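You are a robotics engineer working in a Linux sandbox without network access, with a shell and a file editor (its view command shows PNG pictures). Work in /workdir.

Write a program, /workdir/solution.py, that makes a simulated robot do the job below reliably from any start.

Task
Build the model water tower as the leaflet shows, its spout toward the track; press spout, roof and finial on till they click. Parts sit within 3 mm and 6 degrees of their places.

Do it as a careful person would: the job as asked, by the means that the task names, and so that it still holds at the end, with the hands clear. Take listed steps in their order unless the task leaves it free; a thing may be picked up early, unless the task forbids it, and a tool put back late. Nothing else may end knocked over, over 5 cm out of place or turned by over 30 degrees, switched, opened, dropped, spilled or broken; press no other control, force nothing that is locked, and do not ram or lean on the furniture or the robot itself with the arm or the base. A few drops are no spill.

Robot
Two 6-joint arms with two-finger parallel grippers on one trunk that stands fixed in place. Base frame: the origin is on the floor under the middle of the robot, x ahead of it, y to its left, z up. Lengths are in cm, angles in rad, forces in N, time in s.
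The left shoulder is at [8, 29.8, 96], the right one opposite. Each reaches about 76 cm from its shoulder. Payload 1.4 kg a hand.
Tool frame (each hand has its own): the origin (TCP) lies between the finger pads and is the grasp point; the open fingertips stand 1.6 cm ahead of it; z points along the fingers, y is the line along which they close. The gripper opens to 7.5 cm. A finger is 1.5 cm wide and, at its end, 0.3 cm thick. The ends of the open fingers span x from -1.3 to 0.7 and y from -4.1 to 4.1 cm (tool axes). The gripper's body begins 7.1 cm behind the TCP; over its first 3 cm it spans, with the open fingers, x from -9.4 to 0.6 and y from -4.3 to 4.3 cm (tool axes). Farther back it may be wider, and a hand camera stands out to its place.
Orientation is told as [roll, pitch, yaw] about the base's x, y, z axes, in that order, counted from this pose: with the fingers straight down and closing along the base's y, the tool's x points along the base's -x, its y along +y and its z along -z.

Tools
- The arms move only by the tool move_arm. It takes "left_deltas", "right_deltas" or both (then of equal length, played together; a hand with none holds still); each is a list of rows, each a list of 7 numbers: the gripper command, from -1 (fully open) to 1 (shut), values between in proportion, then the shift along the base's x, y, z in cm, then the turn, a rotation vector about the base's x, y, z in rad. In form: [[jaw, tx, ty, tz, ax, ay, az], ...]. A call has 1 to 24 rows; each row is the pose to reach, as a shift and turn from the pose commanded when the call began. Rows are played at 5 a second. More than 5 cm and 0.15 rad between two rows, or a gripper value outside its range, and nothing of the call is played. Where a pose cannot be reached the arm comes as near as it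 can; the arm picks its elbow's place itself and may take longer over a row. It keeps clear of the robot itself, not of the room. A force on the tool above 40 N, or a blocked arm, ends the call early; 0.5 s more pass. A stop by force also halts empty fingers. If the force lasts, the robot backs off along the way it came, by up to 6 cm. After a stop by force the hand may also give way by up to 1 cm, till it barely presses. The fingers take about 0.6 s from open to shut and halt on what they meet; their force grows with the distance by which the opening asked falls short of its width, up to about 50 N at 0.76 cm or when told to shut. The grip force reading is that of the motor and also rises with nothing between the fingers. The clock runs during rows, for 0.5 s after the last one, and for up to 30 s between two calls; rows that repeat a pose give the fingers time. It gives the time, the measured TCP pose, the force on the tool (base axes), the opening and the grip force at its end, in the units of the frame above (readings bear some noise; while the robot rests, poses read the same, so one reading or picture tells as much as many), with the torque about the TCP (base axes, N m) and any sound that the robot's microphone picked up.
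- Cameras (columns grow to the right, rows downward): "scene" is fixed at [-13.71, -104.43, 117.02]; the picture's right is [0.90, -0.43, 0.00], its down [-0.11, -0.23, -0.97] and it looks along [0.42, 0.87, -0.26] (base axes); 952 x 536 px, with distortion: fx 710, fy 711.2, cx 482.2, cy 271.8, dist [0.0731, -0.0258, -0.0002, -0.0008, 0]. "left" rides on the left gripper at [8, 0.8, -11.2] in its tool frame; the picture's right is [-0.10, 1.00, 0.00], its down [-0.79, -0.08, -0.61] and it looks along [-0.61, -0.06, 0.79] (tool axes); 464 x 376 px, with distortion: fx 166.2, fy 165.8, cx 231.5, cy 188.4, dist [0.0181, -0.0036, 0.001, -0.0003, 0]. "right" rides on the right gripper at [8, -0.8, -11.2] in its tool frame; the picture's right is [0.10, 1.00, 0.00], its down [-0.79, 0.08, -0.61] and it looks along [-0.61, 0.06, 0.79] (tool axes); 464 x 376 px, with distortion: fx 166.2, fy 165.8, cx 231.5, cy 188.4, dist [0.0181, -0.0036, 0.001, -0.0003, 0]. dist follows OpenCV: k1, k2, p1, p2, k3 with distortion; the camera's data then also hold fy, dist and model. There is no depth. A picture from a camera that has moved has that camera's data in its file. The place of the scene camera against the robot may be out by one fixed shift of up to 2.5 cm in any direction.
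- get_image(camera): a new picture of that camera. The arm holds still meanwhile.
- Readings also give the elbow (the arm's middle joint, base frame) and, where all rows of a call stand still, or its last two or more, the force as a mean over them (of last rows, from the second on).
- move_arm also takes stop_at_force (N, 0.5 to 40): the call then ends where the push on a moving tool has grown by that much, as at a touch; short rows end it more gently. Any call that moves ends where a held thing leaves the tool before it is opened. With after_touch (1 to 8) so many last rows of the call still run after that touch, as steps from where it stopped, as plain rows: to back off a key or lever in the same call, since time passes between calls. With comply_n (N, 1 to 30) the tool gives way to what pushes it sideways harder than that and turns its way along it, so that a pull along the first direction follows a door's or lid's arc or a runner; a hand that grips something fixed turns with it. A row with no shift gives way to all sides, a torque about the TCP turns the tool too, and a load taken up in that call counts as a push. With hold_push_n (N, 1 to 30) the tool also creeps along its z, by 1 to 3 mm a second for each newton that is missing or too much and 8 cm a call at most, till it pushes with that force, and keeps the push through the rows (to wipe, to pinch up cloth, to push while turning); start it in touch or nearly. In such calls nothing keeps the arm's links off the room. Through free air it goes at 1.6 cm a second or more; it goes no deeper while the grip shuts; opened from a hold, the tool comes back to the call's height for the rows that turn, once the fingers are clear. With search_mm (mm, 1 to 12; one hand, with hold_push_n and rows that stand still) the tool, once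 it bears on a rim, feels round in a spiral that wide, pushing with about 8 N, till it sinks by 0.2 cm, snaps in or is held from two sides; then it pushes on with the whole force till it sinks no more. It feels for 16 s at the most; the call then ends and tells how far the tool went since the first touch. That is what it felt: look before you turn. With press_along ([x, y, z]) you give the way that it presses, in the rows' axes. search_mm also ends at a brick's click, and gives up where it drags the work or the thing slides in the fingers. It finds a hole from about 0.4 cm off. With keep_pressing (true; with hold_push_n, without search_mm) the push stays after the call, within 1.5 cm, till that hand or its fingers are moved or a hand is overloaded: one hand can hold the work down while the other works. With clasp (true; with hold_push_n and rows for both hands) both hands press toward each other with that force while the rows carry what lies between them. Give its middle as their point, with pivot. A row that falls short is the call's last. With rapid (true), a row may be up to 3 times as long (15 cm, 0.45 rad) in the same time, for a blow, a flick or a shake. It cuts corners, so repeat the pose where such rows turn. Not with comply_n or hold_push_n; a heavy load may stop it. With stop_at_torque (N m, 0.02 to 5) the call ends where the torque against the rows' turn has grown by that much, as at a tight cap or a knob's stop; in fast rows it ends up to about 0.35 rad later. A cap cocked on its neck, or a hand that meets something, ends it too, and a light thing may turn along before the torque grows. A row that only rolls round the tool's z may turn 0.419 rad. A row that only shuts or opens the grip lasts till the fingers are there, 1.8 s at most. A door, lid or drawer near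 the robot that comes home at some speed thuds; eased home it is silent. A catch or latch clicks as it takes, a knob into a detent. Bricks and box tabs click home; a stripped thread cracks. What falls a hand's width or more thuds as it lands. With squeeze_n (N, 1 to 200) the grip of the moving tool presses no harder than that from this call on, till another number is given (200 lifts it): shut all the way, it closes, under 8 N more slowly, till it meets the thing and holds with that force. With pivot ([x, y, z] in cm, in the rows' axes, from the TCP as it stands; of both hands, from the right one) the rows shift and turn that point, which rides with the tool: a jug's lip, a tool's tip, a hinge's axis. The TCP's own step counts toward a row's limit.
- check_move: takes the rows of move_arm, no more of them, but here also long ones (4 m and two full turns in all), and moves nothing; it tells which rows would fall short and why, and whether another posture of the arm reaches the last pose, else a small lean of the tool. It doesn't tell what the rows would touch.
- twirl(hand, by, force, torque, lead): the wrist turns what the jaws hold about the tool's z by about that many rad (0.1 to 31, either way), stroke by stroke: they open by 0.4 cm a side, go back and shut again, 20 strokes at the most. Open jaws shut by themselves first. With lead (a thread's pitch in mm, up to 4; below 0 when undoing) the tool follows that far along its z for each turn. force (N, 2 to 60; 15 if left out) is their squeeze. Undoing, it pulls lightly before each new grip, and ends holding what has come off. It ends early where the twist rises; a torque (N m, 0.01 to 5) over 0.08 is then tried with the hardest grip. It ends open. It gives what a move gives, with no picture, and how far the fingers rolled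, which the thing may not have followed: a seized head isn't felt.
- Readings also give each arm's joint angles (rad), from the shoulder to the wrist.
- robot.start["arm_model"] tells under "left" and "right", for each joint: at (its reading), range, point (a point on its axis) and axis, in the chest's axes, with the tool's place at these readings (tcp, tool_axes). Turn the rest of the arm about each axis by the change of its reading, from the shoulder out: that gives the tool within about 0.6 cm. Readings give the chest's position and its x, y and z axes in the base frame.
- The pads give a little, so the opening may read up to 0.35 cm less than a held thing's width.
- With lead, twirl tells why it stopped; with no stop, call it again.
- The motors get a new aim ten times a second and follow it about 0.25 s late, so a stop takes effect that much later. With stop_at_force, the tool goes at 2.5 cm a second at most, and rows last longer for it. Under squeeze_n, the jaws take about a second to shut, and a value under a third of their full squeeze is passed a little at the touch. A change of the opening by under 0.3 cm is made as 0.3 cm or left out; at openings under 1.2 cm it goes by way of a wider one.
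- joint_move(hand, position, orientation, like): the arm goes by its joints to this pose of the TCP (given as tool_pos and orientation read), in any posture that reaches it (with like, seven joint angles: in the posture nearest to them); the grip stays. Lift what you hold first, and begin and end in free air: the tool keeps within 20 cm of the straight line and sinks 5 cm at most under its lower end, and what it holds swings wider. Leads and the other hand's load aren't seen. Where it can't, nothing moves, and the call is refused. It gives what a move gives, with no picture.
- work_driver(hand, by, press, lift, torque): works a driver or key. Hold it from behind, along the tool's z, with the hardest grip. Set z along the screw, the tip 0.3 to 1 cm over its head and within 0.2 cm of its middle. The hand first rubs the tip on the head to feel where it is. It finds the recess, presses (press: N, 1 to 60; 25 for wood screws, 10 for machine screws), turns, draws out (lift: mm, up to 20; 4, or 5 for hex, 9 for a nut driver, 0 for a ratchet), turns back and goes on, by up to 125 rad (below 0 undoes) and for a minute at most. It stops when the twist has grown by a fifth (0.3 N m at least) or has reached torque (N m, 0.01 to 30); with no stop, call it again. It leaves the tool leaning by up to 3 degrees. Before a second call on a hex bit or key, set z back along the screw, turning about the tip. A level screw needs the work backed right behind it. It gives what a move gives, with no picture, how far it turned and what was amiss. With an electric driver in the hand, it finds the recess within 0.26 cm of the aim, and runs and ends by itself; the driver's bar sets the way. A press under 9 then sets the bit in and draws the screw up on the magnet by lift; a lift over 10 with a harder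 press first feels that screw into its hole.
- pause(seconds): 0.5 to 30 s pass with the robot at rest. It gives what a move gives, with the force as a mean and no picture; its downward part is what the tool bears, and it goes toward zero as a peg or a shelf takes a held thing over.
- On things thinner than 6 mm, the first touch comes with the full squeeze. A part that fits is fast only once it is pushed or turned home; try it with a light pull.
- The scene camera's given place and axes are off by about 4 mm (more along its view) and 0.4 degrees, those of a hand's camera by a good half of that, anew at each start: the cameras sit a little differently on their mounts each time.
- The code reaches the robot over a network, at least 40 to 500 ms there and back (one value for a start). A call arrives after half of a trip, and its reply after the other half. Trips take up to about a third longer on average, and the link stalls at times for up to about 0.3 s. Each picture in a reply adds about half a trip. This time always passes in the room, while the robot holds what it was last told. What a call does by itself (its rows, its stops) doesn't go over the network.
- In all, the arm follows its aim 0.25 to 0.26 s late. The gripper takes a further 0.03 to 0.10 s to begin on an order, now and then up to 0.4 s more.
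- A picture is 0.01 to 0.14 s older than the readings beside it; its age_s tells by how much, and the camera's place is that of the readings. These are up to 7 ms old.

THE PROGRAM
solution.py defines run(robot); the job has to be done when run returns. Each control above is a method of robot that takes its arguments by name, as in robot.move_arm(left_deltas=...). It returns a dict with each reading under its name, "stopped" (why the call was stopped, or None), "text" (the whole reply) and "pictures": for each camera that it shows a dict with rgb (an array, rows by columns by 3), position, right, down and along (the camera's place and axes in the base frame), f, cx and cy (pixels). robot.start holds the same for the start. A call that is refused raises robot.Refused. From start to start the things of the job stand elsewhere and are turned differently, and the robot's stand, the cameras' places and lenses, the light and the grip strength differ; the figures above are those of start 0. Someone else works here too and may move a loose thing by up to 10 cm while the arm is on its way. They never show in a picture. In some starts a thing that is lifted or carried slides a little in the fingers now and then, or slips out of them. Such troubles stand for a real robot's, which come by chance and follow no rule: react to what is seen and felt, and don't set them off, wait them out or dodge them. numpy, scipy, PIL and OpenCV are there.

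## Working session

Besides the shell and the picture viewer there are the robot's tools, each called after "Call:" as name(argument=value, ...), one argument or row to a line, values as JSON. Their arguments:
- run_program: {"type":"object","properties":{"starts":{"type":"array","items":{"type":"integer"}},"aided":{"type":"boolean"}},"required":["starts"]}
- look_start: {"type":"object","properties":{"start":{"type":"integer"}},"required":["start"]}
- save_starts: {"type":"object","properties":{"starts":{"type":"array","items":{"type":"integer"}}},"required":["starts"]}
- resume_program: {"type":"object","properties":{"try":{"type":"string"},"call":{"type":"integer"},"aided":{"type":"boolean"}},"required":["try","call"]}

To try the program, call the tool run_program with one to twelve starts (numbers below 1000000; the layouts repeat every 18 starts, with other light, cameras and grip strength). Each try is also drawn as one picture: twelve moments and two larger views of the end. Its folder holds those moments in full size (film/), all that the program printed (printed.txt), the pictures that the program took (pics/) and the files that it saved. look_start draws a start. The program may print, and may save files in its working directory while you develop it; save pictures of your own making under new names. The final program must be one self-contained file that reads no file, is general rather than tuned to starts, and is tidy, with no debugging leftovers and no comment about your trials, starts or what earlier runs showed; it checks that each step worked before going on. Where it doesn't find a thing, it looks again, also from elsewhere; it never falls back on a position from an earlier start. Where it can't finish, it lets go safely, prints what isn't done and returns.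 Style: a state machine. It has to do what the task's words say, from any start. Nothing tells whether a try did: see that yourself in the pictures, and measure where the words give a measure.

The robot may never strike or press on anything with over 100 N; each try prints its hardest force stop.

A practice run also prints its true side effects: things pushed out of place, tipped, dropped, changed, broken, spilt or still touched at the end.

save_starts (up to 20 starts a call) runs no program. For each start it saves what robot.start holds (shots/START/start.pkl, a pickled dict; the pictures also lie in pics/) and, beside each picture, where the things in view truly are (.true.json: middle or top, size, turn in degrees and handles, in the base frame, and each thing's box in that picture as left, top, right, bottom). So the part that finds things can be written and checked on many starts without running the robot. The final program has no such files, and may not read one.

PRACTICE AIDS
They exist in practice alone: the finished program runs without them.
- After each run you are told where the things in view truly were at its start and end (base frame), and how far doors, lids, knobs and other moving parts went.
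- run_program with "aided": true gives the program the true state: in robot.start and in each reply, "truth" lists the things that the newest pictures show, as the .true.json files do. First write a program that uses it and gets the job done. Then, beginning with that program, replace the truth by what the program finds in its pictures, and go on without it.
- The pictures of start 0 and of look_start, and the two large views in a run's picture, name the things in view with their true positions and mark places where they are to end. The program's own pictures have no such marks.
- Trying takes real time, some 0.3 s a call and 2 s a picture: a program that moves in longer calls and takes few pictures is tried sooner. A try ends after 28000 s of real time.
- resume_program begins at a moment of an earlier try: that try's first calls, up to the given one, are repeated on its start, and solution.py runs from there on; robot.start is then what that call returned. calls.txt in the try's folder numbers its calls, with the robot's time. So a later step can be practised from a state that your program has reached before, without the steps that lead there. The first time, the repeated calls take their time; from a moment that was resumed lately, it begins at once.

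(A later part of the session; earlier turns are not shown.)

```bash
cd /workdir && cat src/g_grasp.py && cat src/k_job.py
```

```text
from f_move import *
from scipy import ndimage

# ----------------------------------------------------------------------------
# Which hand takes a part how, and where it must be set down on the way to change the grip
# ----------------------------------------------------------------------------
STAND_OFF = 3.5
LIFT = 2.5 * Z
HAND_CORNERS = hand_shape(3.0, True).vertices


@lru_cache(maxsize=None)
def grips_of(part):
    """All ways to hold a part: the tool's pose in the part's frame, the width there, and a cost."""
    found = []
    for point, axis, width, cost in part.pinches:
        mirrored = len(part.twins) > 1 and not point[0] and not axis[2]
        for closing in [axis] if mirrored else [axis, -axis]:
            for lean in np.radians([0] if part.round and axis[2] else np.arange(-180, 180, 6)):
                fingers = rot(closing * lean) @ (X if axis[2] else -Z)
                for depth, extra in ((0.6, 0.0), (1.2, 0.6), (1.45, 4.0 if part.round else 1.8)):
                    T = pose(tool_axes(closing, fingers), point - depth * fingers)
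                    if hand_shape(width + 0.3).distance(T, part.fine_skin).min() > 0.04:
                        found.append((T, width, cost + extra))
    return found


def twisted_grips(part):
    """For a part that is hemmed in: grips that are askew about the fingers, and turn it as they shut."""
    return [(T @ at(yaw=twist), width, cost + 8 * abs(twist))
            for T, width, cost in grips_of(part) for twist in (-0.36, -0.24, -0.12, 0.12, 0.24, 0.36)]


def press_grips(part):
    """The grips that are steep enough to bear down on a fitted part."""
    return [(T, width, cost + 6 * (1 + T[2, 2])) for T, width, cost in grips_of(part) if T[2, 2] < -0.65]


def spout_pinches():
    """The spout stands on the platform's overhang, which would tip under a push. It is pinched home instead:
    these grips on the platform have one finger on the spout's top and the other under the deck's edge."""
    found, top, edge = [], np.array([0, -3.33, 3.78]), np.array([0, -4.6, -0.15])
    for tilt, swing, sense in itertools.product((0.32, 0.39, 0.45, 0.52), np.radians(np.arange(-90, 91, 6)), (1, -1)):
        axis, ahead = rot(-tilt * X) @ Z, rot(-tilt * X) @ Y
        R = tool_axes(sense * axis, rot(swing * axis) @ ahead)
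        span = (top - edge) @ R
        across = 0.05 - max(span[0], 0)
        on_finger = [across, -span[1] / 2, min(0.8, 1.6 + 1.2 * across)]
        cost = 50 * (tilt - 0.32) ** 2 + 0.5 * swing ** 2
        found.append((pose(R, edge + 0.1 * Z - R @ on_finger), abs(span[1]), cost))
    return found


class Ground:
    """The height of the table, with the things of a scene on it, between two corners."""

    def __init__(self, scene, low, high):
        self.low, grid = np.array(low), np.mgrid[low[0]:high[0]:0.5, low[1]:high[1]:0.5].transpose(1, 2, 0)
        self.points = np.dstack([grid, np.full(grid.shape[:2], TABLE_Z)])
        eye = self.points.mean((0, 1)) + 5000 * Z
        rays = unit(self.points.reshape(-1, 3) - eye)
        for shape, T in scene:
            top = eye[2] + rays[:, 2] * shape.cast(T, eye, rays)[0]
            self.points[..., 2] = np.maximum(self.points[..., 2], top.reshape(grid.shape[:2]))

    def lift(self, part, poses):
        """How far the part must be raised from each pose to lie on the ground."""
        points = part.skin[::len(part.skin) // 60 + 1] @ poses[:, :3, :3].transpose(0, 2, 1) + poses[:, None, :3, 3]
        under = lookup(self.points[..., 2].T, (points[..., :2] - self.low) / 0.5, cv2.INTER_NEAREST)
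        return np.percentile(under - points[..., 2], 97, axis=1)


class Spot:
    """A pose T at which a part is taken or left; entry is the shift by which it comes and goes.

    cost[arm, grip, twin] starts as a hopeful guess and is made exact, where needed, by verify.
    reserve is how far (rad) a hold must keep from the joints' limits; it asks for more room around the hand, too.
    """

    def __init__(self, plan, T, reserve, entry=LIFT, toll=0.0):
        self.plan, self.T, self.entry, self.toll = plan, T, entry, toll
        self.tools = tools = T @ plan.twins[None] @ plan.grips[:, None]
        backed, raised = tools.copy(), tools.copy()
        backed[..., :3, 3] -= STAND_OFF * tools[..., :3, 2]
        raised[..., :3, 3] += entry
        lean = np.arccos(np.clip(-tools[..., 2, 2], -1, 1))
        above = lean < 1.7
        above[above] = (tools[above][:, 2, :3] @ HAND_CORNERS.T).min(-1) + tools[above][:, 2, 3] > TABLE_Z + 0.1
        self.cost, self.reserves = np.full((2,) + lean.shape, np.inf), np.full(len(lean), reserve)
        if plan.body.holder:
            self.reserves[0] = 0
        for cost, arm in zip(self.cost, plan.arms):
            slack = arm.slack(np.stack([tools[above], backed[above], raised[above]])).min(0)
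            strain = 0.6 * lean[above] ** 2 + np.interp(slack, [0, 0.13, 0.3], [2.8, 0.85, 0])
            cost[above] = np.where(slack > self.reserves[above.nonzero()[0]], strain, np.inf)
            for hold in plan.body.failed:
                if hold.arm is arm and norm(hold.tool[:3, 3] - T[:3, 3]) < 15:
                    cost += 4 * np.exp(-((tools - hold.tool) ** 2 * [8, 8, 8, 0.1]).sum((-1, -2)))
        self.openings = {}

    def verify(self, index):
        """Checks the hand against the part and what stands around, and picks how far it opens there."""
        plan, T = self.plan, self.tools[index[1:]]
        arm, room, width = plan.arms[index[0]], plan.rooms[index[0]], plan.widths[index[1]]
        cost, least, self.openings[index] = np.inf, 0.04 + self.reserves[index[1]] / 2, None
        for margin in (0.85, 0.5, 0.3):
            opening = min(width + 2 * margin, OPEN)
            clear = plan.play(index[1], opening) + 0.1
            for P, w in ((T, opening), (backed(T, STAND_OFF / 2), opening), (backed(T, STAND_OFF), opening),
                         (shifted(T, self.entry), width if self.entry.any() else opening)):
                if clear > least:
                    clear = min(clear, room.clearance(arm.joints(P, -1), w))
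            extra = 2.5 * max(0.7 - clear, 0) + (0.85 - margin) ** 2 + 2 * (clear < 0.2)
            if clear > least and extra < cost:
                cost, self.openings[index] = extra, opening
            if clear < -1 or clear > margin - 0.2:
                break
        self.cost[index] += cost


class Hold:
    """One hand's grip on a part at a spot. The part lies there at spot.T @ twin, the tool at that @ grip."""

    def __init__(self, spot, index):
        plan = spot.plan
        self.spot, self.body, self.arm, self.twin = spot, plan.body, plan.arms[index[0]], plan.twins[index[2]]
        self.grip, self.width = plan.grips[index[1]], plan.widths[index[1]]
        self.tool, self.opening = spot.tools[index[1:]], spot.openings[index]


class Plan:
    """The search for the holds (take, leave, take, leave, ...) that bring a body from where it lies or is held
    to another pose. It shuns holds like those that failed, and places like those where the body has lain."""

    def __init__(self, world, body, grips, lift=LIFT):
        self.world, self.body, self.arms, self.plays = world, body, world.arms, {}
        self.rooms = [Room(world, arm, [body], partner=False) for arm in world.arms]
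        present = [(inv(body.T), body.holder.width, 0.0)] if body.holder else []
        self.grips, self.widths, self.costs = (np.array(column) for column in zip(*present + grips))
        self.twins = np.array(body.part.twins)
        self.source = Spot(self, body.pose, 0.025, lift)
        if body.holder:
            index = (world.arms.index(body.holder), 0, 0)
            self.source.cost[:] = np.inf
            self.source.cost[index], self.source.openings[index] = 0.0, None

    def play(self, grip, opening):
        """How far the opened fingers keep from the body itself on their way to that grip."""
        if (grip, opening) not in self.plays:
            hand, skin = hand_shape(round(opening, 2)), self.body.part.fine_skin
            self.plays[grip, opening] = min(hand.distance(backed(self.grips[grip], back), skin).min()
                                            for back in (0, 1, 2))
        return self.plays[grip, opening]

    def to_seat(self, seat, entry):
        target = Spot(self, seat, 0.05, entry)
        holds, cost = self.route([], 1, target)
        if cost > 6:
            stations = self.stations()
            for legs in (2, 3, 4):
                if cost > 5 * legs - 4:
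                    holds, cost = min((holds, cost), self.route(stations, legs, target), key=lambda way: way[1])
        self.cost = cost  #DBG
        return holds

    def to_station(self):
        """The holds that bring the body to any free place; at worst it is left there turned as it is."""
        start, turn = self.source.cost.min(-1), pose(self.source.T[:3, :3])
        spots = sorted(self.stations(), key=lambda spot: spot.toll + (start + spot.cost.min(-1)).min())[:40]
        points = apply(turn, self.body.shape.vertices)
        under = np.append(points.mean(0)[:2], points[:, 2].min())
        spots += [Spot(self, shifted(turn, place - under + up * Z), 0.05) for up in (0, 1) for place in self.places()]
        return next(filter(None, (self.route([], 1, spot)[0] for spot in spots)), None)

    def in_place(self):
        return self.route([], 1, self.source)[0]

    def places(self):
        """Level places on the table or a rack with the most room around them, far apart.
        The table is known to reach as far as what stands on it."""
        stands = self.world.known(self.world.parts)
        feet = np.vstack([apply(body.T, body.shape.vertices) for body in stands])
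        feet = feet[feet[:, 2] < TABLE_Z + 1, :2]
        points = Ground(self.world.scene([self.body]), feet.min(0), feet.max(0)).points
        grid, height = points[..., :2], points[..., 2]
        offsets = np.hypot(*np.mgrid[-24:25, -24:25]) / 2
        under = offsets < self.body.shape.radius + 0.6
        level = ndimage.maximum_filter(height, footprint=under) - ndimage.minimum_filter(height, footprint=under) < 0.25
        crowd = ndimage.grey_dilation(height, structure=-0.3 * offsets) - height
        cost = np.where(level & (height < TABLE_Z + 2.3), crowd + 0.06 * np.abs(grid[..., 0] - 38), np.inf)
        edges = ConvexHull(feet).equations
        outside = (grid @ edges[:, :2].T + edges[:, 2]).max(-1) > -0.5 * self.body.shape.radius
        cost[outside | (grid[..., 0] < 25) | (grid[..., 0] > 56)] = np.inf
        cost += 0.025 * np.abs(grid[..., 1]) + 1.0 * (height > TABLE_Z + 1.2)
        found = []
        while len(found) < 4 and cost.min() < np.inf:
            best = np.unravel_index(cost.argmin(), cost.shape)
            found.append(np.append(grid[best], height[best]))
            cost[np.linalg.norm(grid - grid[best], axis=-1) < 11] = np.inf
        return found

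    def stations(self):
        part, spots = self.body.part, []
        for place in self.places():
            for rest, margin in part.rests:
                upright = abs(rest[2, 2]) > 0.99
                toll = 3 + 0.25 / margin + (part.round and not upright) * part.shape.radius
                for yaw in np.arange(0, 2 * np.pi / (len(part.twins) if upright else 1) - 0.01, np.pi / 6):
                    T = at(*place, yaw) @ rest
                    visits = sum(part.alike(T, before, 4) for before in self.body.visited)
                    spots.append(Spot(self, T, 0.09, toll=toll + 4 * visits))
        return spots

    def route(self, stations, legs, target):
        """The cheapest holds for so many carries, and their cost."""
        spots = [self.source] + stations + [target]
        best = np.array([spot.cost.min(-1).ravel() for spot in spots])
        tolls, grip_cost = np.array([spot.toll for spot in stations]), np.tile(self.costs, 2)
        regrip_cost = grip_cost.copy()
        if self.body.holder:
            regrip_cost[::len(self.grips)] = np.inf
        for _ in range(2500 if stations or legs == 1 else 0):
            held, trail = best[0] + grip_cost, []
            for _ in range(legs - 1):
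                arriving = held + best[1:-1]
                leaving = (arriving.min(1) + tolls)[:, None] + best[1:-1] + regrip_cost
                held = leaving.min(0)
                trail.append((arriving.argmin(1), leaving.argmin(0)))
            node = int((held + best[-1]).argmin())
            total = held[node] + best[-1, node]
            if total == np.inf:
                break
            steps = [(len(spots) - 1, node)]
            for came_by, came_from in trail[::-1]:
                station = came_from[node]
                steps += [(station + 1, node), (station + 1, came_by[station])]
                node = came_by[station]
            holds = []
            for i, node in [(0, node)] + steps[::-1]:
                index = divmod(int(node), len(self.grips))
                index += (int(spots[i].cost[index].argmin()),)
                if index not in spots[i].openings:
                    spots[i].verify(index)
                    best[i, node] = spots[i].cost[index[:2]].min()
                    break
                holds.append(Hold(spots[i], index))
            else:
                return holds, total
        return None, np.inf
from i_hands import *
from enum import Enum
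from functools import partial

# ----------------------------------------------------------------------------
# The state machine
# ----------------------------------------------------------------------------
State = Enum("State", "SURVEY CHOOSE INSPECT PLAN TAKE EXAMINE SET_DOWN FIT REGRIP PRESS RELEASE CHECK RECOVER FINISH")
MOST_TROUBLES = 16
TABLE_AREA = (22, -48), (85, 52)


def search_order(body):
    """What is plugged in comes first, then the loose parts by how much they show: each explains away its pixels."""
    return not body.base, -body.shape.radius * (0.7 if body.part is CASING else 1)


class Builder(Hands):
    """Each state has a method of its name that does its work and gives the next state.

    body is the part that is worked on, hold the grip that the next state uses;
    unsure tells that it could not be made out how the body sits in the fingers,
    again that the latest trouble is the same as the one before.
    """

    def __init__(self, robot):
        super().__init__(robot)
        self.body = self.hold = self.trouble = None
        self.troubles = self.surveys = self.straightenings = 0
        self.unsure = self.again = False

    def build(self, state=State.SURVEY):
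        while state:
            self.entering(state)  #DBG
            try:
                state = getattr(self, "on_" + state.name.lower())()
            except Exception as trouble:
                print("%s: %s" % (state.name.lower(), trouble))
                isinstance(trouble, Trouble) or print("CRASH " + traceback.format_exc())  #DBG
                if self.hold and (type(trouble) is Trouble or state in (State.TAKE, State.REGRIP)):
                    self.hold.body.failed.append(self.hold)
                self.trouble, self.again = trouble, str(trouble) == str(self.trouble)
                self.troubles += 0.5 if isinstance(trouble, Outdated) else 1
                state = State.RECOVER if self.troubles <= MOST_TROUBLES else State.FINISH

    # -- finding things
    def on_survey(self):
        """Looks the whole table over and finds what is not where it was believed to be."""
        views = []
        if not self.surveys:
            for arm in self.arms:
                views.append(self.photograph(arm))
                self.measure_fingers(views[-1])
        self.surveys += 1
        views += self.overview(self.surveys > 1)
        unseen = [body for body in self.landmarks + [self.leaflet] if not self.review(body, views, TABLE_AREA)]
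        for view, body in itertools.product(views, self.landmarks):
            if body not in unseen:
                self.measure(view, body)
        if unseen and unseen[0] in self.landmarks:
            raise Missing(unseen[0])
        right, left = self.trestle_rack.T[1, 3], self.tank_rack.T[1, 3]
        self.wall = left + 31
        for body in self.parts:
            if body.T is None and not self.step and self.slots(body):
                self.plug(body, self.trestle_rack, self.slots(body)[0], IN_SLOT)
        for body in sorted(self.parts, key=search_order):
            if body.holder or (body.base and body.T is None):
                continue
            if not body.base:
                if not self.review(body, views, ((20, right - 18), (68, left + 22))):
                    self.lose(body)
            elif self.absent(self.glance(body, views), body) and not (body.part is CASING and self.platform.base):
                self.doubt([body])
        return State.SURVEY if self.surveys == 1 and len(self.known()) < len(self.bodies) else State.CHOOSE

    def doubt(self, bodies):
        """Those of the bodies that are built in have to be checked again."""
        for step in self.steps:
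            step.checked &= step.body not in bodies

    def glance(self, body, views):
        """Follows the body in the nearest of the views, and gives these."""
        near = sorted(views, key=lambda view: norm(view.T[:3, 3] - body.centre))[:4]
        self.follow(near, body)
        print("      review", body.name, " ".join("%.2f/%.0f%s" % (f.match, f.count, "" if f.good else "!") for f in [view.fits[body] for view in near]))  #DBG
        return near

    def review(self, body, views, area):
        """Checks that the body is where it was; if not, looks for it, and takes what is plugged into it along.
        Tells whether its place is known."""
        gone = body.T is None
        if not gone:
            near = self.glance(body, views)
            match, gone = overall([view.fits[body] for view in near]), self.absent(near, body)
            if not gone and (body.base or match > (0.55 if body.part.pinches else 0.45)):
                return True
        before = self.snapshot()
        self.stow_riders(body)
        due = body is self.body and all(base.T is not None for base in self.step.bases)
        if not self.locate(body, views, area, self.slots(body) + ([self.step.seat] if due else [])):
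            self.restore(before)
            return not gone or bool(body.riders) and bool(body.part.pinches)
        self.place_riders(body)
        return True

    def on_choose(self):
        """Picks the first step that is not done, the body for it, and what it needs."""
        self.hold = None
        for step in self.steps:
            if step.body and not step.body.base:
                step.body, step.sat, step.clicked = None, False, False
            elif step.body is self.platform and not step.sits(step.body):
                step.checked = False
        step = next((step for step in self.steps if not step.done), None)
        if step is None:
            if abs(self.lean) < 0.22 or self.straightenings == 3:
                return State.FINISH
            self.straightenings += 1
            step = max(self.steps, key=lambda step: step.seat[2, 3])
        held = next((arm.load for arm in self.arms if arm.load), None)
        spare = [body for body in self.parts if body.part is step.part and all(body is not s.body for s in self.steps)]
        self.step, self.body = step, held or step.body or min(spare, key=lambda body: body.T is None)
        if step.body and not step.checked:
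            self.body = step.body
            return State.CHECK
        if self.body.T is None:
            raise Missing(self.body)
        return State.EXAMINE if held else State.REGRIP if step.body else State.INSPECT

    def on_inspect(self):
        """Takes a close look at the body and its neighbours, with the hand above it in case it is moved."""
        body, views, believed = self.body, [], self.body.centre
        floor = TABLE_Z if body.base else apply(body.T, body.shape.vertices)[:, 2].max() - 1
        for _ in range(2):
            views.append(self.close_view(body, views, (0.75, 1.05), floor=floor))
        area = believed[:2] - body.shape.radius - 2, believed[:2] + body.shape.radius + 2
        near_seat = norm(believed - apply(self.step.seat, body.shape.centre)) < 2
        if not (self.review(body, views, area) if body.base else
                self.locate(body, views, area, [self.step.seat] * int(near_seat))):
            self.lose(body)
            body.decoys.append(believed)
            raise Missing(body)
        if norm(body.centre - believed) > 2.5:
            raise Outdated("the %s has moved" % body.name)
        if self.step.sits(body):
            return self.count_in(body)
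        slot = next((slot for slot in self.slots(body) if body.part.alike(body.T, slot)), None)
        if slot is not None:
            body.base = self.trestle_rack
        elif not body.base:
            self.rest(body)
        for other in self.known([body]):
            if other in self.parts and not other.base and norm(other.centre - body.centre) < 12:
                self.follow(views, other)
        if body.part is CASING:
            self.tell_ends(body, views)
        return State.PLAN

    def tell_ends(self, casing, views):
        """Looks at the casing from more sides till it is clear which end is its foot."""
        evidence = sum(self.siding(view, casing) for view in views)
        rises = (0.3, 0.5) if abs(casing.T[2, 2]) > 0.7 else (1.0, 1.3)
        while abs(evidence) < 1 and len(views) < 6:
            views.append(self.close_view(casing, views[-2:], rises, [casing]))
            evidence += self.siding(views[-1], casing)
        print("      upright", evidence, casing.T[:3, 2])  #DBG
        if evidence + 0.4 * casing.T[2, 2] < 0:
            self.reframe(casing, pose(rot(np.pi * X), casing.shape.high[2] * Z))

    # -- moving a part
    def on_plan(self):
        """Finds the holds that bring the body to its seat, or else to a free place."""
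        body, step, self.hold = self.body, self.step, None
        plan = Plan(self, body, grips_of(body.part))
        holds = plan.to_seat(step.seat, step.entry) if body.part is step.part and not self.unsure else None
        self.unsure = False
        direct = bool(holds) and len(holds) == 2
        if holds is None:
            holds, self.troubles = plan.to_station(), self.troubles + 1
        if holds is None and not body.holder:
            holds = Plan(self, body, twisted_grips(body.part)).in_place()
        if holds is None or self.troubles > MOST_TROUBLES:
            raise Trouble("there is no way to move the %s" % body.name)
        print("   plan", [(h.arm.name, h.tool[:3, 3].round(1), h.tool[:3, 2].round(2), float(h.width), h.opening and float(h.opening)) for h in holds], getattr(plan, "cost", None))  #DBG
        self.hold = holds[bool(body.holder)]
        return State.TAKE if not body.holder else State.FIT if direct else State.SET_DOWN

    def on_take(self):
        self.doubt(self.stack(self.body))
        self.take(self.body, self.hold)
        doubt = math.sqrt(self.cov.diagonal()[self.body.slot[:3]].sum())
        return State.EXAMINE if doubt > 0.16 else State.PLAN

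    def on_examine(self):
        """Finds out, with the other hand's camera, how the body sits in the fingers."""
        body, arm = self.body, self.body.holder
        self.hold_up(arm)
        views = self.look([arm])
        with suppress(Trouble):
            for _ in range(2):
                views.append(self.close_view(body, views, (0.45, 0.75, 1.05)))
        if not body.holder:
            raise Missing(body)
        self.loosen(body, SLIPPED)
        self.unsure = not self.locate_held(body, views)
        return State.PLAN

    def on_set_down(self):
        self.troubles += 0.25
        self.set_down(self.body, self.hold)
        return State.CHOOSE

    def on_fit(self):
        step, body = self.step, self.body
        self.fit(body, self.hold, step)
        step.body, step.checked, body.base = body, False, step.base
        steep = self.hold.arm.tool[2, 2] < -0.8 and step.part is not SPOUT
        return State.PRESS if step.to_press and steep else State.RELEASE

    def on_regrip(self):
        """Takes hold of a fitted body from above; for the spout, only finds the hold."""
        self.sway(0.1)
        pinch = self.body.part is SPOUT
        body, grips = (self.platform, spout_pinches()) if pinch else (self.body, press_grips(self.body.part))
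        holds = Plan(self, body, grips, 0 * Z).in_place()
        if holds is None:
            self.step.presses += 1
            raise Trouble("there is no way to press the %s" % self.body.name)
        self.hold = holds[0]
        print("   plan", [(h.arm.name, h.tool[:3, 3].round(1), h.tool[:3, 2].round(2), h.width, h.opening) for h in holds[:1]])  #DBG
        if not pinch:
            self.grasp(body, self.hold)
            body.base = self.step.base
        return State.PRESS

    def on_press(self):
        step, body = self.step, self.body
        step.checked = False
        if body.holder:
            self.bear(body.holder, body.centre)
        else:
            self.pinch_home(body, self.hold)
        self.loosen(body, spread([0.05, 0.05, 0.1], 0.01))
        step.presses += 1
        if not step.clicked:
            self.hold.body.failed.append(self.hold)
            self.doubt(step.bases)
        return State.RELEASE if body.holder else State.CHECK

    def on_release(self):
        if self.platform.base and self.body.part is not LADDER:
            self.straighten(self.hold.arm, self.step)
        self.release(self.body, self.hold)
        self.sway(0.15)
        return State.CHECK

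    def on_check(self):
        """Looks whether the body sits in its seat; if it does not, it counts as loose again."""
        step, body, self.hold = self.step, self.body, None
        focus = [self.platform] * bool(self.platform.base) + step.bases + [body]
        near = [arm for arm in self.arms if norm(arm.camera[:3, 3] - body.centre) < 30]
        views = self.look(near, focus) if near else []
        print("  check", step.offset(body), "lean %.2f" % self.lean)  #DBG
        while len(views) < 2 or len(views) < 5 and not (seen(views, body) and step.sits(body)):
            self.loosen(body, ROCKED * (len(views) > 1))
            views.append(self.close_view(body, views[-2:], LOW_RISES, focus, step.anchors))
            print("  check", step.offset(body), "lean %.2f" % self.lean)  #DBG
        if self.absent(views, body) if step.sat else not seen(views, body):
            body.base = None
            raise Missing(body)
        if not step.sits(body) and not step.clicked:
            body.base = None
            raise Trouble("the %s does not sit in its place" % body.name)
        return self.count_in(body)

    def count_in(self, body):
        step = self.step
        step.body, step.sat, step.checked, body.base = body, True, True, step.base
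        play = spread([0.05, 0.05, 0.12], 0.1 if body.part is SPOUT else 0.03)
        self.tie(body, step.base, nudged(body.T, -step.offset(body)), play)
        return State.CHOOSE

    # -- when things go wrong, and the end
    def free_hands(self):
        """Eases both hands off, lets go of what is fitted, and gets them out of whatever they are near."""
        for arm in sorted(self.arms, key=lambda arm: not arm.load):
            near = Room(self, arm, [arm.load]).clearance(arm.q, arm.width, self.load_of(arm)) < 0.8
            if near or norm(gap(arm.sent, arm.read)[:3]) > 0.5:
                self.glide(arm, arm.read, 0.5)
            if arm.load and arm.load.base:
                opening = arm.width + 0.8
                self.let_go(arm.load)
                self.withdraw(arm, opening)
            elif near and arm.load:
                self.glide(arm, shifted(arm.sent, 1.5 * Z), 0.5)
            elif near:
                self.withdraw(arm, arm.width + 0.6)

    def on_recover(self):
        self.hold, missing = None, isinstance(self.trouble, Missing)
        if self.step and not isinstance(self.trouble, Outdated):
            touched = any(norm(arm.tool[:3, 3] - self.step.seat[:3, 3]) < 14 for arm in self.arms)
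            if touched:
                self.doubt(self.step.bases + [self.body])
                self.sway(0.2)
        self.free_hands()
        for arm in self.arms * self.again:
            with suppress(Trouble):
                self.park(arm)
        return State.SURVEY if missing or not self.step else State.CHOOSE

    def on_finish(self):
        """Sets down what a hand still holds, takes both hands clear, and tells what is not done."""
        actions = [partial(act, arm) for act in (self.put_away, self.park) for arm in self.arms]
        for action in [self.free_hands] + actions:
            try:
                action()
            except Exception as trouble:
                print("finish: %s" % trouble)
        undone = [step.part.name + (" (no click heard)" if step.done else "") for step in self.steps
                  if not step.done or step.click and not step.clicked]
        print("not done: " + ", ".join(undone) if undone else "the water tower is built")

    def put_away(self, arm):
        holds = arm.load and Plan(self, arm.load, grips_of(arm.load.part)).to_station()
        if holds:
            self.set_down(arm.load, holds[1])


def run(robot):
    Builder(robot).build()
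```

```bash
cd /workdir && cat src/i_hands.py
```

```text
from h_find import *

# ----------------------------------------------------------------------------
# The leaflet's steps
# ----------------------------------------------------------------------------
MOST_PRESSES = 4
CAPTURE = 0.085  # about how far off a part still finds its joint
AIMS = np.mgrid[-15:16, -15:16].reshape(2, -1).T * 0.04


class Step:
    """One part goes onto others: its origin comes to lie at point (in their frames), turned as the footing is.

    mouth is how deep the joint is, side where the part comes from, click whether it is pressed on.
    body is the one that has been put there; sat tells that it was seen to sit, checked that this still counts.
    misses are the offsets from the seat at which it missed the joint, watched the cameras that saw that,
    stops the heights read at the latest of them.
    """

    def __init__(self, world, part, onto, point, mouth, side=0.0, click=False):
        self.part, self.point, self.mouth, self.side, self.click = part, np.array(point, float), mouth, side, click
        self.footing, self.bases = world.footing, [body for body in world.bodies if body.part is onto]
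        self.base = self.bases[0] if len(self.bases) == 1 else self.footing
        self.anchors = list(dict.fromkeys(self.bases + [self.footing]))
        self.body, self.sat, self.checked, self.clicked = None, False, False, False
        self.presses, self.misses, self.watched, self.stops = 0, [], [], []

    @property
    def to_press(self):
        return self.click and not self.clicked and self.presses < MOST_PRESSES

    @property
    def done(self):
        return bool(self.body) and self.checked and not self.to_press

    @property
    def seat(self):
        return pose(self.footing.T[:3, :3], np.mean([apply(base.T, self.point) for base in self.bases], 0))

    @property
    def entry(self):
        return self.footing.T[:3, :3] @ [0, self.side, self.mouth + 1.7]

    def offset(self, body):
        """The nudge from the seat to the body, the part's symmetries apart."""
        off = min((gap(self.seat, body.pose @ twin) for twin in self.part.twins), key=lambda off: norm(off[3:]))
        return off * [1, 1, 1, 1, 1, not self.part.round]

    def sits(self, body):
        off, proud = self.offset(body), 0.15 * (self.click and not self.clicked)
        return norm(off[:2]) < 0.3 and -0.3 < off[2] < 0.25 + proud and norm(off[3:]) < 0.1 + proud

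    def chances(self, aims, doubt):
        """How likely the part is to go in at these offsets from the seat. The pictures place the joint with
        about the covariance doubt, but now and then much worse; the older a miss, the less it tells."""
        def near(offsets):
            return np.exp(-0.5 * cdist(np.reshape(offsets, (-1, 2)), AIMS, "sqeuclidean") / CAPTURE ** 2)

        odds = (2 + (AIMS @ np.linalg.inv(doubt) * AIMS).sum(1)) ** -1.7
        weights = 0.97 ** np.arange(len(self.misses), 0, -1)
        return near(aims) @ (odds * (1 - weights[:, None] * near(self.misses)).prod(0))


def leaflet_steps(world):
    return [Step(world, CASING, FOOTING, (0, 0, -0.8), 0.8),
            Step(world, BENT, FOOTING, (0, -2.1, -0.8), 0.8, side=-1.2),
            Step(world, BENT, FOOTING, (0, 2.1, -0.8), 0.8, side=1.2),
            Step(world, PLATFORM, BENT, (0, 0, BENT_HEIGHT), 0.62),
            Step(world, SPOUT, PLATFORM, (0, -3.9, 0.78), 0.87, click=True),
            Step(world, TANK, PLATFORM, (0, 0, 0.78), 0.72, side=0.6),
            Step(world, ROOF, TANK, (0, 0, 4.26), 0.7, click=True),
            Step(world, FINIAL, ROOF, (0, 0, 3.04), 0.46, click=True),
            Step(world, LADDER, FOOTING, (0, 3.7, -0.8), 0.8, side=1.2)]


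# ----------------------------------------------------------------------------
# Taking a part, setting it down, fitting it and pressing it home
# ----------------------------------------------------------------------------
JOINT_STIFFNESS = np.array([300, 355, 320, 15, 15, 12]) * 100.0  # N cm / rad
CLICK_FORCE = 30.0
OVERHANG = np.array([0, -2.5, 0])  # on the edge about which the platform tips under a load on the spout's peg
LOW_RISES = (0.3, 0.55, 0.85)


class Hands(Finder):
    """The moves that touch things. step is the leaflet's step in hand."""

    def __init__(self, robot):
        super().__init__(robot)
        self.steps, self.step = leaflet_steps(self), None

    def hear(self, arm, sound):
        """A snap tells that the nearest part that is to be pressed on has clicked home, a pop that it has come off."""
        steps = [step for step in self.steps
                 if step.click and step.clicked == (sound == "pop") and (step.body or step is self.step)]
        if steps:
            step = min(steps, key=lambda step: norm((step.seat - arm.tool)[:3, 3]))
            step.clicked, step.checked = sound == "snap", False

    def glide(self, arm, command, fastest):
        start = arm.sent
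        self.send(arm, eased(lambda s: between(start, command, s), fastest) + [command])

    def steer(self, arm, T, fastest):
        """Moves the command by as much as the tool lacks of T."""
        self.glide(arm, nudged(arm.sent, gap(arm.tool, T)), fastest)

    def settle(self, arm, command):
        """Comes down to the command from a little above and from one side,
        which takes up the joints' play always the same way."""
        start, above = arm.sent, shifted(command, 0.25 * Z)
        aside = arm.kin.forward(arm.kin.inverse(above) + [0.007, 0, 0, 0, 0, 0])
        rise = above[2, 3] - start[2, 3]
        rows = [shifted(start, rise * s * Z) for s in (0.5, 1) if rise > 0.4]
        rows += eased(lambda s: between(rows[-1] if rows else start, aside, s), 0.8)
        self.send(arm, rows + [aside, above, shifted(command, 0.1 * Z), command, command])

    def unload(self, arm):
        self.glide(arm, shifted(arm.sent, max(arm.read[2, 3] - arm.sent[2, 3], 0) * Z), 0.5)

    def withdraw(self, arm, opening, **options):
        self.set_jaws(arm, opening, **options)
        self.glide(arm, backed(arm.sent, STAND_OFF), 0.7)

    def keep_to(self, hold, tool):
        off = gap(hold.tool, tool)
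        if norm(off[:3]) > 0.7 or norm(off[3:]) > 0.15:
            raise Outdated("the plan for the %s hand is out of date" % hold.arm.name)

    # -- taking and leaving
    def reach(self, body, hold):
        """Brings the open fingers to the hold, steering by the hand's pictures."""
        arm, bodies = hold.arm, [body.base] * (body.base in self.parts) + self.stack(body)

        def goal():
            return body.pose @ hold.twin @ hold.grip

        def check(look):
            """Gives how far the tool is from the goal; none, if it is nearly there and a touch holds it back."""
            touches = arm.blocked
            if touches:
                self.glide(arm, arm.read, 0.5)
            look([arm], bodies)
            self.keep_to(hold, goal())
            away = norm(gap(arm.tool, goal())[:3])
            if touches and away > 0.8:
                raise Trouble("something is in the way of the %s hand" % arm.name)
            return 0 if touches else away

        self.approach(arm, backed(goal(), STAND_OFF), bodies, hold.opening)
        self.keep_to(hold, goal())
        self.travel(arm, backed(goal(), STAND_OFF), hold.opening)
        check(self.expect)
        self.straight(arm, backed(goal(), 1.5))
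        check(self.look)
        for _ in range(3):
            self.steer(arm, goal(), 0.6)
            if check(self.look) < 0.12:
                break
        print("  grasp error", gap(arm.tool, goal()))  #DBG

    def grasp(self, body, hold):
        arm = hold.arm
        self.reach(body, hold)
        held, asked = inv(arm.tool) @ body.pose, hold.grip[:3, 1]
        axes = [asked] if body.part.round else [sense * pinch[1] for pinch in body.part.pinches for sense in (1, -1)]
        closing = max(axes, key=asked.dot)
        twist, centred = angle(asked, closing), pose(turn_onto((held @ hold.twin)[:3, :3] @ closing, Y)) @ held
        centred[1, 3] -= apply(centred @ hold.twin, hold.grip[:3, 3])[1]
        self.set_jaws(arm, 0, squeeze_n=15)
        self.set_jaws(arm, 0, squeeze_n=200)
        print("  shut", arm.width, hold.width, arm.force)  #DBG
        if not -0.4 < arm.width - hold.width < 0.2 + twist or arm.width < 0.05:
            self.withdraw(arm, max(hold.opening, arm.width + 0.6))
            self.loosen(body, body.leeway)
            raise Trouble("the fingers did not shut on the %s as they should" % body.name)
        self.stow_riders(body)
        self.put(body, centred, spread([0.12, 0.05, 0.12], [0.02, 0.04, 0.02 + twist / 2]), arm)

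    def take(self, body, hold):
        self.grasp(body, hold)
        body.visited.append(hold.spot.T)
        self.glide(hold.arm, shifted(hold.arm.sent, hold.spot.entry), 0.5)
        self.look([hold.arm], [body])

    def release(self, body, hold):
        self.unload(hold.arm)
        self.let_go(body)
        self.loosen(body, spread(0.08, 0.03))
        self.withdraw(hold.arm, hold.opening)

    def set_down(self, body, hold):
        arm = hold.arm

        def tool(height):
            return shifted(hold.spot.T, height * Z) @ hold.twin @ inv(body.T)

        self.travel(arm, tool(2.5))
        self.look([arm], [body])
        self.keep_to(hold, tool(0))
        self.straight(arm, tool(0.6))
        self.look([arm], [body])
        self.settle(arm, nudged(arm.sent, gap(arm.tool, tool(0.25))))
        self.steer(arm, tool(-0.3), 0.15)
        print("  lowered", gap(arm.sent, arm.read)[:3], arm.force, gap(tool(0), arm.tool))  #DBG
        self.release(body, hold)

    # -- fitting
    def watch(self, arm, step, tools):
        """Brings the other arm's camera to where it best sees the held part over its seat,
        clear of this arm's tool poses to come."""
        other, joints = self.other(arm), [arm.joints(T, -1) for T in tools]
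        room = Room(self, other)
        for q in joints:
            room.add_arm(arm, q, min(arm.width + 1.5, OPEN))
        with self.supposing({arm: (joints[0], arm.width)}):
            cameras = [(arm, arm.camera)] + step.watched
            T = self.viewpoint(room, arm.load, step.anchors, step.seat[:3, 3] + step.mouth * Z, cameras, LOW_RISES)
        if T is None:
            self.park(other)
        else:
            self.travel(other, T, OPEN)

    def look_both(self, arm, bodies):
        return self.expect([self.other(arm), arm], bodies)

    def peck(self, arm, step, free):
        """Lowers the held part, which has so much free way to the joint's mouth; tells whether it went in.
        It must sink deeper than where it was stopped before: about as deep as the joint is, or else visibly."""
        body, hover, level = arm.load, arm.sent, arm.read[2, 3] - free
        for over in (0.15, 0.4, 0.7):
            self.glide(arm, shifted(hover, -(free + over) * Z), 0.5)
            print("     over", over, "sunk %.2f" % (level - arm.read[2, 3]), arm.force)  #DBG
            if level - arm.read[2, 3] > 0.3:
                self.glide(arm, shifted(hover, -(free + step.mouth + 0.3) * Z), 0.4)
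                print("     home sunk %.2f" % (level - arm.read[2, 3]), arm.force, arm.read[2, 3], step.stops)  #DBG
                if np.median(step.stops or np.inf) - arm.read[2, 3] > step.mouth / 4:
                    if level - arm.read[2, 3] > step.mouth - 0.25 - 0.1 * step.click:
                        return True
                    self.loosen(body, spread(0.1, 0.02))
                    self.look_both(arm, step.bases + [body])
                    print("     seen sunk %.2f" % (step.mouth - step.offset(body)[2]))  #DBG
                    if step.offset(body)[2] < 0.58 * step.mouth:
                        return True
                break
        step.stops.append(arm.read[2, 3])
        return False

    def peck_lightly(self, arm, step, free):
        """The same over the platform's overhang, which gives way unfelt: there the pictures tell of a touch."""
        body, platform, hover, level = arm.load, self.platform, arm.sent, self.platform.T
        tipping = carry(platform.centre - apply(level, OVERHANG)) @ np.r_[0, 0, 0, level[:3, 0]]
        for over in np.arange(0.05, step.mouth + 0.2, 0.12):
            self.glide(arm, shifted(hover, -(free + over) * Z), 0.2)
            self.loosen(platform, 0.06 ** 2 * np.outer(tipping, tipping))
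            self.look_both(arm, [platform, body])
            tipped, sunk = gap(level, platform.T)[3:] @ tipping[3:], step.mouth - step.offset(body)[2]
            print("     over %.2f sunk %.2f tipped %.3f" % (over, sunk, tipped), arm.force)  #DBG
            if tipped > 0.05 or sunk > step.mouth - 0.25:
                break
        self.loosen(platform, (0.01 + tipped ** 2) * np.outer(tipping, tipping))
        self.tie(platform, None, level, spread(0.1, [0.01, 0.01, 0.03]))
        return sunk > 0.3

    def fit(self, body, hold, step):
        """Brings the held body over its seat and puts it in."""
        arm, both = hold.arm, step.bases + [body]

        def tool(shift=0 * Z):
            return shifted(step.seat, shift) @ hold.twin @ inv(body.T)

        def above(height, aim=(0, 0)):
            return tool(np.append(aim, step.mouth + height))

        def check():
            self.look_both(arm, both)
            self.keep_to(hold, tool())
            if arm.blocked:
                raise Trouble("the %s meets something above its seat" % body.name)

        def hover(command, last):
            """From the command that was meant for the aim last, gets the part just over a promising place.
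            Gives the corrected command and its aim."""
            info = sum(self.promise(each, each.camera, body, step.anchors, body.pose[:3, 3]) for each in self.arms)
            doubt = np.linalg.inv(info + np.linalg.inv(spread(0.2, 0.05)))[:2, :2] + 0.04 ** 2 * np.eye(2)
            chances = step.chances(AIMS, doubt)
            aim = AIMS[chances.argmax()]
            command = shifted(command, np.append(aim - last, 0))
            for _ in range(5):
                self.settle(arm, command)
                check()
                command = nudged(command, 0.6 * gap(arm.tool, above(0.25, aim)))
                print("  hover", aim, step.offset(body))  #DBG
                if step.chances(step.offset(body)[:2], doubt)[0] > 0.7 * chances.max():
                    break
            return command, aim

        self.sway(0.1)
        self.approach(arm, tool(step.entry), both)
        self.travel(arm, tool(step.entry))
        peck, step.stops = self.peck_lightly if step.part is SPOUT else self.peck, []
        for _ in range(3):
            self.watch(arm, step, [above(0.3), backed(tool(), STAND_OFF)])
            if norm(gap(arm.tool, tool(step.entry))[:3]) > 3:
                self.travel(arm, tool(step.entry))
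            check()
            self.straight(arm, above(0.9))
            check()
            self.settle(arm, nudged(arm.sent, gap(arm.tool, above(0.45))))
            check()
            command, aim = nudged(arm.sent, gap(arm.tool, above(0.25))), np.zeros(2)
            for _ in range(4):
                command, aim = hover(command, aim)
                offset = step.offset(body)
                went_in = peck(arm, step, offset[2] - step.mouth)
                self.loosen(body, spread(0.02, 0.006))
                self.loosen(self.footing, SLID / 100)
                self.sway(0.15)
                if went_in or step.clicked:
                    return
                step.misses.append(offset[:2])
            step.watched = step.watched[-1:] + [(self.other(arm), self.other(arm).camera)]
            self.straight(arm, above(1.2))
            self.loosen(body, spread(0.06, 0.02))
        raise Trouble("the %s does not go in" % body.name)

    def straighten(self, arm, step):
        """With the top of the tower in hand, moves it till the trestle stands upright."""
        self.unload(arm)
        for _ in range(3):
            self.look([self.other(arm), arm], [self.platform] + step.bases)
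            print("  lean %.2f" % self.lean)  #DBG
            if abs(self.lean) < 0.15:
                break
            self.glide(arm, shifted(arm.sent, -self.lean * self.footing.T[:3, 1]), 0.15)
            self.sway(self.lean)

    # -- pressing
    def bear(self, arm, point):
        """Bears straight down at point, harder and harder, till a click is heard; then eases off the same way.
        Each joint is commanded as far beyond its place as it gives under that force."""
        start = arm.read

        def command(force):
            q = arm.kin.inverse(shifted(start, min(arm.read[2, 3] - start[2, 3], 0) * Z))
            points, axes, _ = arm.chain(q)
            return arm.kin.forward(q - force * np.cross(axes, point - points)[:, 2] / JOINT_STIFFNESS)

        commands = []
        for force in np.arange(4, CLICK_FORCE + 4, 4):
            commands.append(command(force))
            self.glide(arm, commands[-1], 0.4)
            drift = gap(start, arm.read)
            print("     bear", arm.name, force, arm.force, drift)  #DBG
            if self.step.clicked or arm.force[2] > CLICK_FORCE or norm(drift[:2]) > 0.7 or drift[2] < -2:
                break
        self.send(arm, commands[::-1] + commands[:1])
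        self.sway(0.2)

    def pinch_home(self, body, hold):
        """Shuts the fingers on the body and the platform under it, harder and harder, till a click is heard or
        they close too far, which tips the platform. The body settles anew on its peg after each pinch.
        The click fixes its turn, so while it is askew it first gets only light pinches."""
        arm, step = hold.arm, self.step
        for attempt in range(4):
            self.reach(self.platform, hold)
            print("     askew %.3f" % step.offset(body)[5])  #DBG
            askew = attempt < 2 and abs(step.offset(body)[5]) > 0.06
            for squeeze in (4,) if askew else (12, 25, 40):
                self.set_jaws(arm, 0, squeeze_n=squeeze)
                print("     pinch", squeeze, arm.width, hold.width, arm.force)  #DBG
                over = step.clicked or arm.width < hold.width - 0.33
                if over:
                    break
            self.withdraw(arm, hold.opening, squeeze_n=200)
            self.loosen(body, body.leeway)
            if over:
                break
        self.sway(0.3)
```

```bash
cd /workdir/dev && cat u11.py; cat u7.py | head -60; ls ../runs | tail -20
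```

```text
from u7 import *
G=spout_pinches(); M=list(itertools.product((0.32, 0.39, 0.45, 0.52), np.arange(-90, 91, 6), (1, -1))); rng=np.random.default_rng(0)
for n in sys.argv[1:]:
    if '@' in n:
        w=ck(n.split('@')[0],int(n.split('@')[1])); b=w.steps[4].body
    else:
        w=load(int(n)); used=[]
        for st in w.steps[:5]:
            b=next(b for b in w.parts if b.part is st.part and b not in used); used.append(b); w.put(b,st.seat,spread(.1,.01)); b.base=st.base
    for x in w.bodies: x.riders=[]; x.failed=[]
    home(w); out=[]
    for k in range(4):
        b.T=w.steps[4].seat@pose(rot(np.array([0.1*(k%2),0,rng.normal()*.06])))
        p=Plan(w,w.platform,G,0*Z); h,c=p.route([],1,p.source)
        if not h: out.append('NONE'); continue
        h=h[0]; m=next(m for m,g in zip(M,G) if np.allclose(g[0],h.grip))
        room=Room(w,h.arm); r=room.path(h.arm.q,h.arm.joints(backed(h.tool,STAND_OFF)),h.opening,None,w.rng)
        out.append('%s t%.2f %+3d o%.1f c%.1f p%s'%(h.arm.name[0],m[0],m[1],h.opening-h.width,c,r and len(r))); w.platform.failed.append(h)
    print('%3s'%n[-3:],' | '.join(out),flush=True)
from u3 import *
globals().update({k:v for k,v in S.__dict__.items() if k not in ('print','__name__','run')})
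def ck(name,n): return S.Up(open(rundir(name)+'/ck%04d.pkl'%n,'rb')).load()[0]
def why(room,q,width,load=None):
    arm=room.arm; joints,axes,T=arm.chain(q); links=link_spheres(joints,axes,T,arm.kin.wrist_in_tool)
    hand=apply(T,HAND_POINTS+np.outer(HAND_SIDES*width/2,Y)); pts=np.vstack([hand,links[3:]]); rad=np.r_[HAND_RADII,LINK_RADII[3:]]
    r=[('table',(pts[:,2]-rad).min()-72),('wall',room.wall-(pts[:,1]+rad).max()),('self',(cdist(hand[::3],links[:10])-LINK_RADII[:10]).min()+1)]
    for i,(s,P) in enumerate(room.things):
        d=s.distance(P,pts)-rad; r.append(('%s@%s'%(np.round(s.high-s.low,1),np.round(apply(inv(T),pts[d.argmin()]),1)),d.min()))
    if len(room.spheres):
        ap=cdist(pts,room.spheres)-LINK_RADII-rad[:,None]-.5; r.append(('sph%d@%s'%(ap.min(0).argmin(),np.round(apply(inv(T),pts[ap.min(1).argmin()]),1)),ap.min()))
    return [(n,round(float(d),2)) for n,d in sorted(r,key=lambda x:x[1])[:2]]
039_start112
039_start115
039_start123
039_start124
040_start113
040_start114
040_start115
041_start115
042_start126
042_start127
042_start128
042_start129
042_start133
042_start135
042_start137
042_start138
042_start139
042_start140
042_start142
042_start143
```

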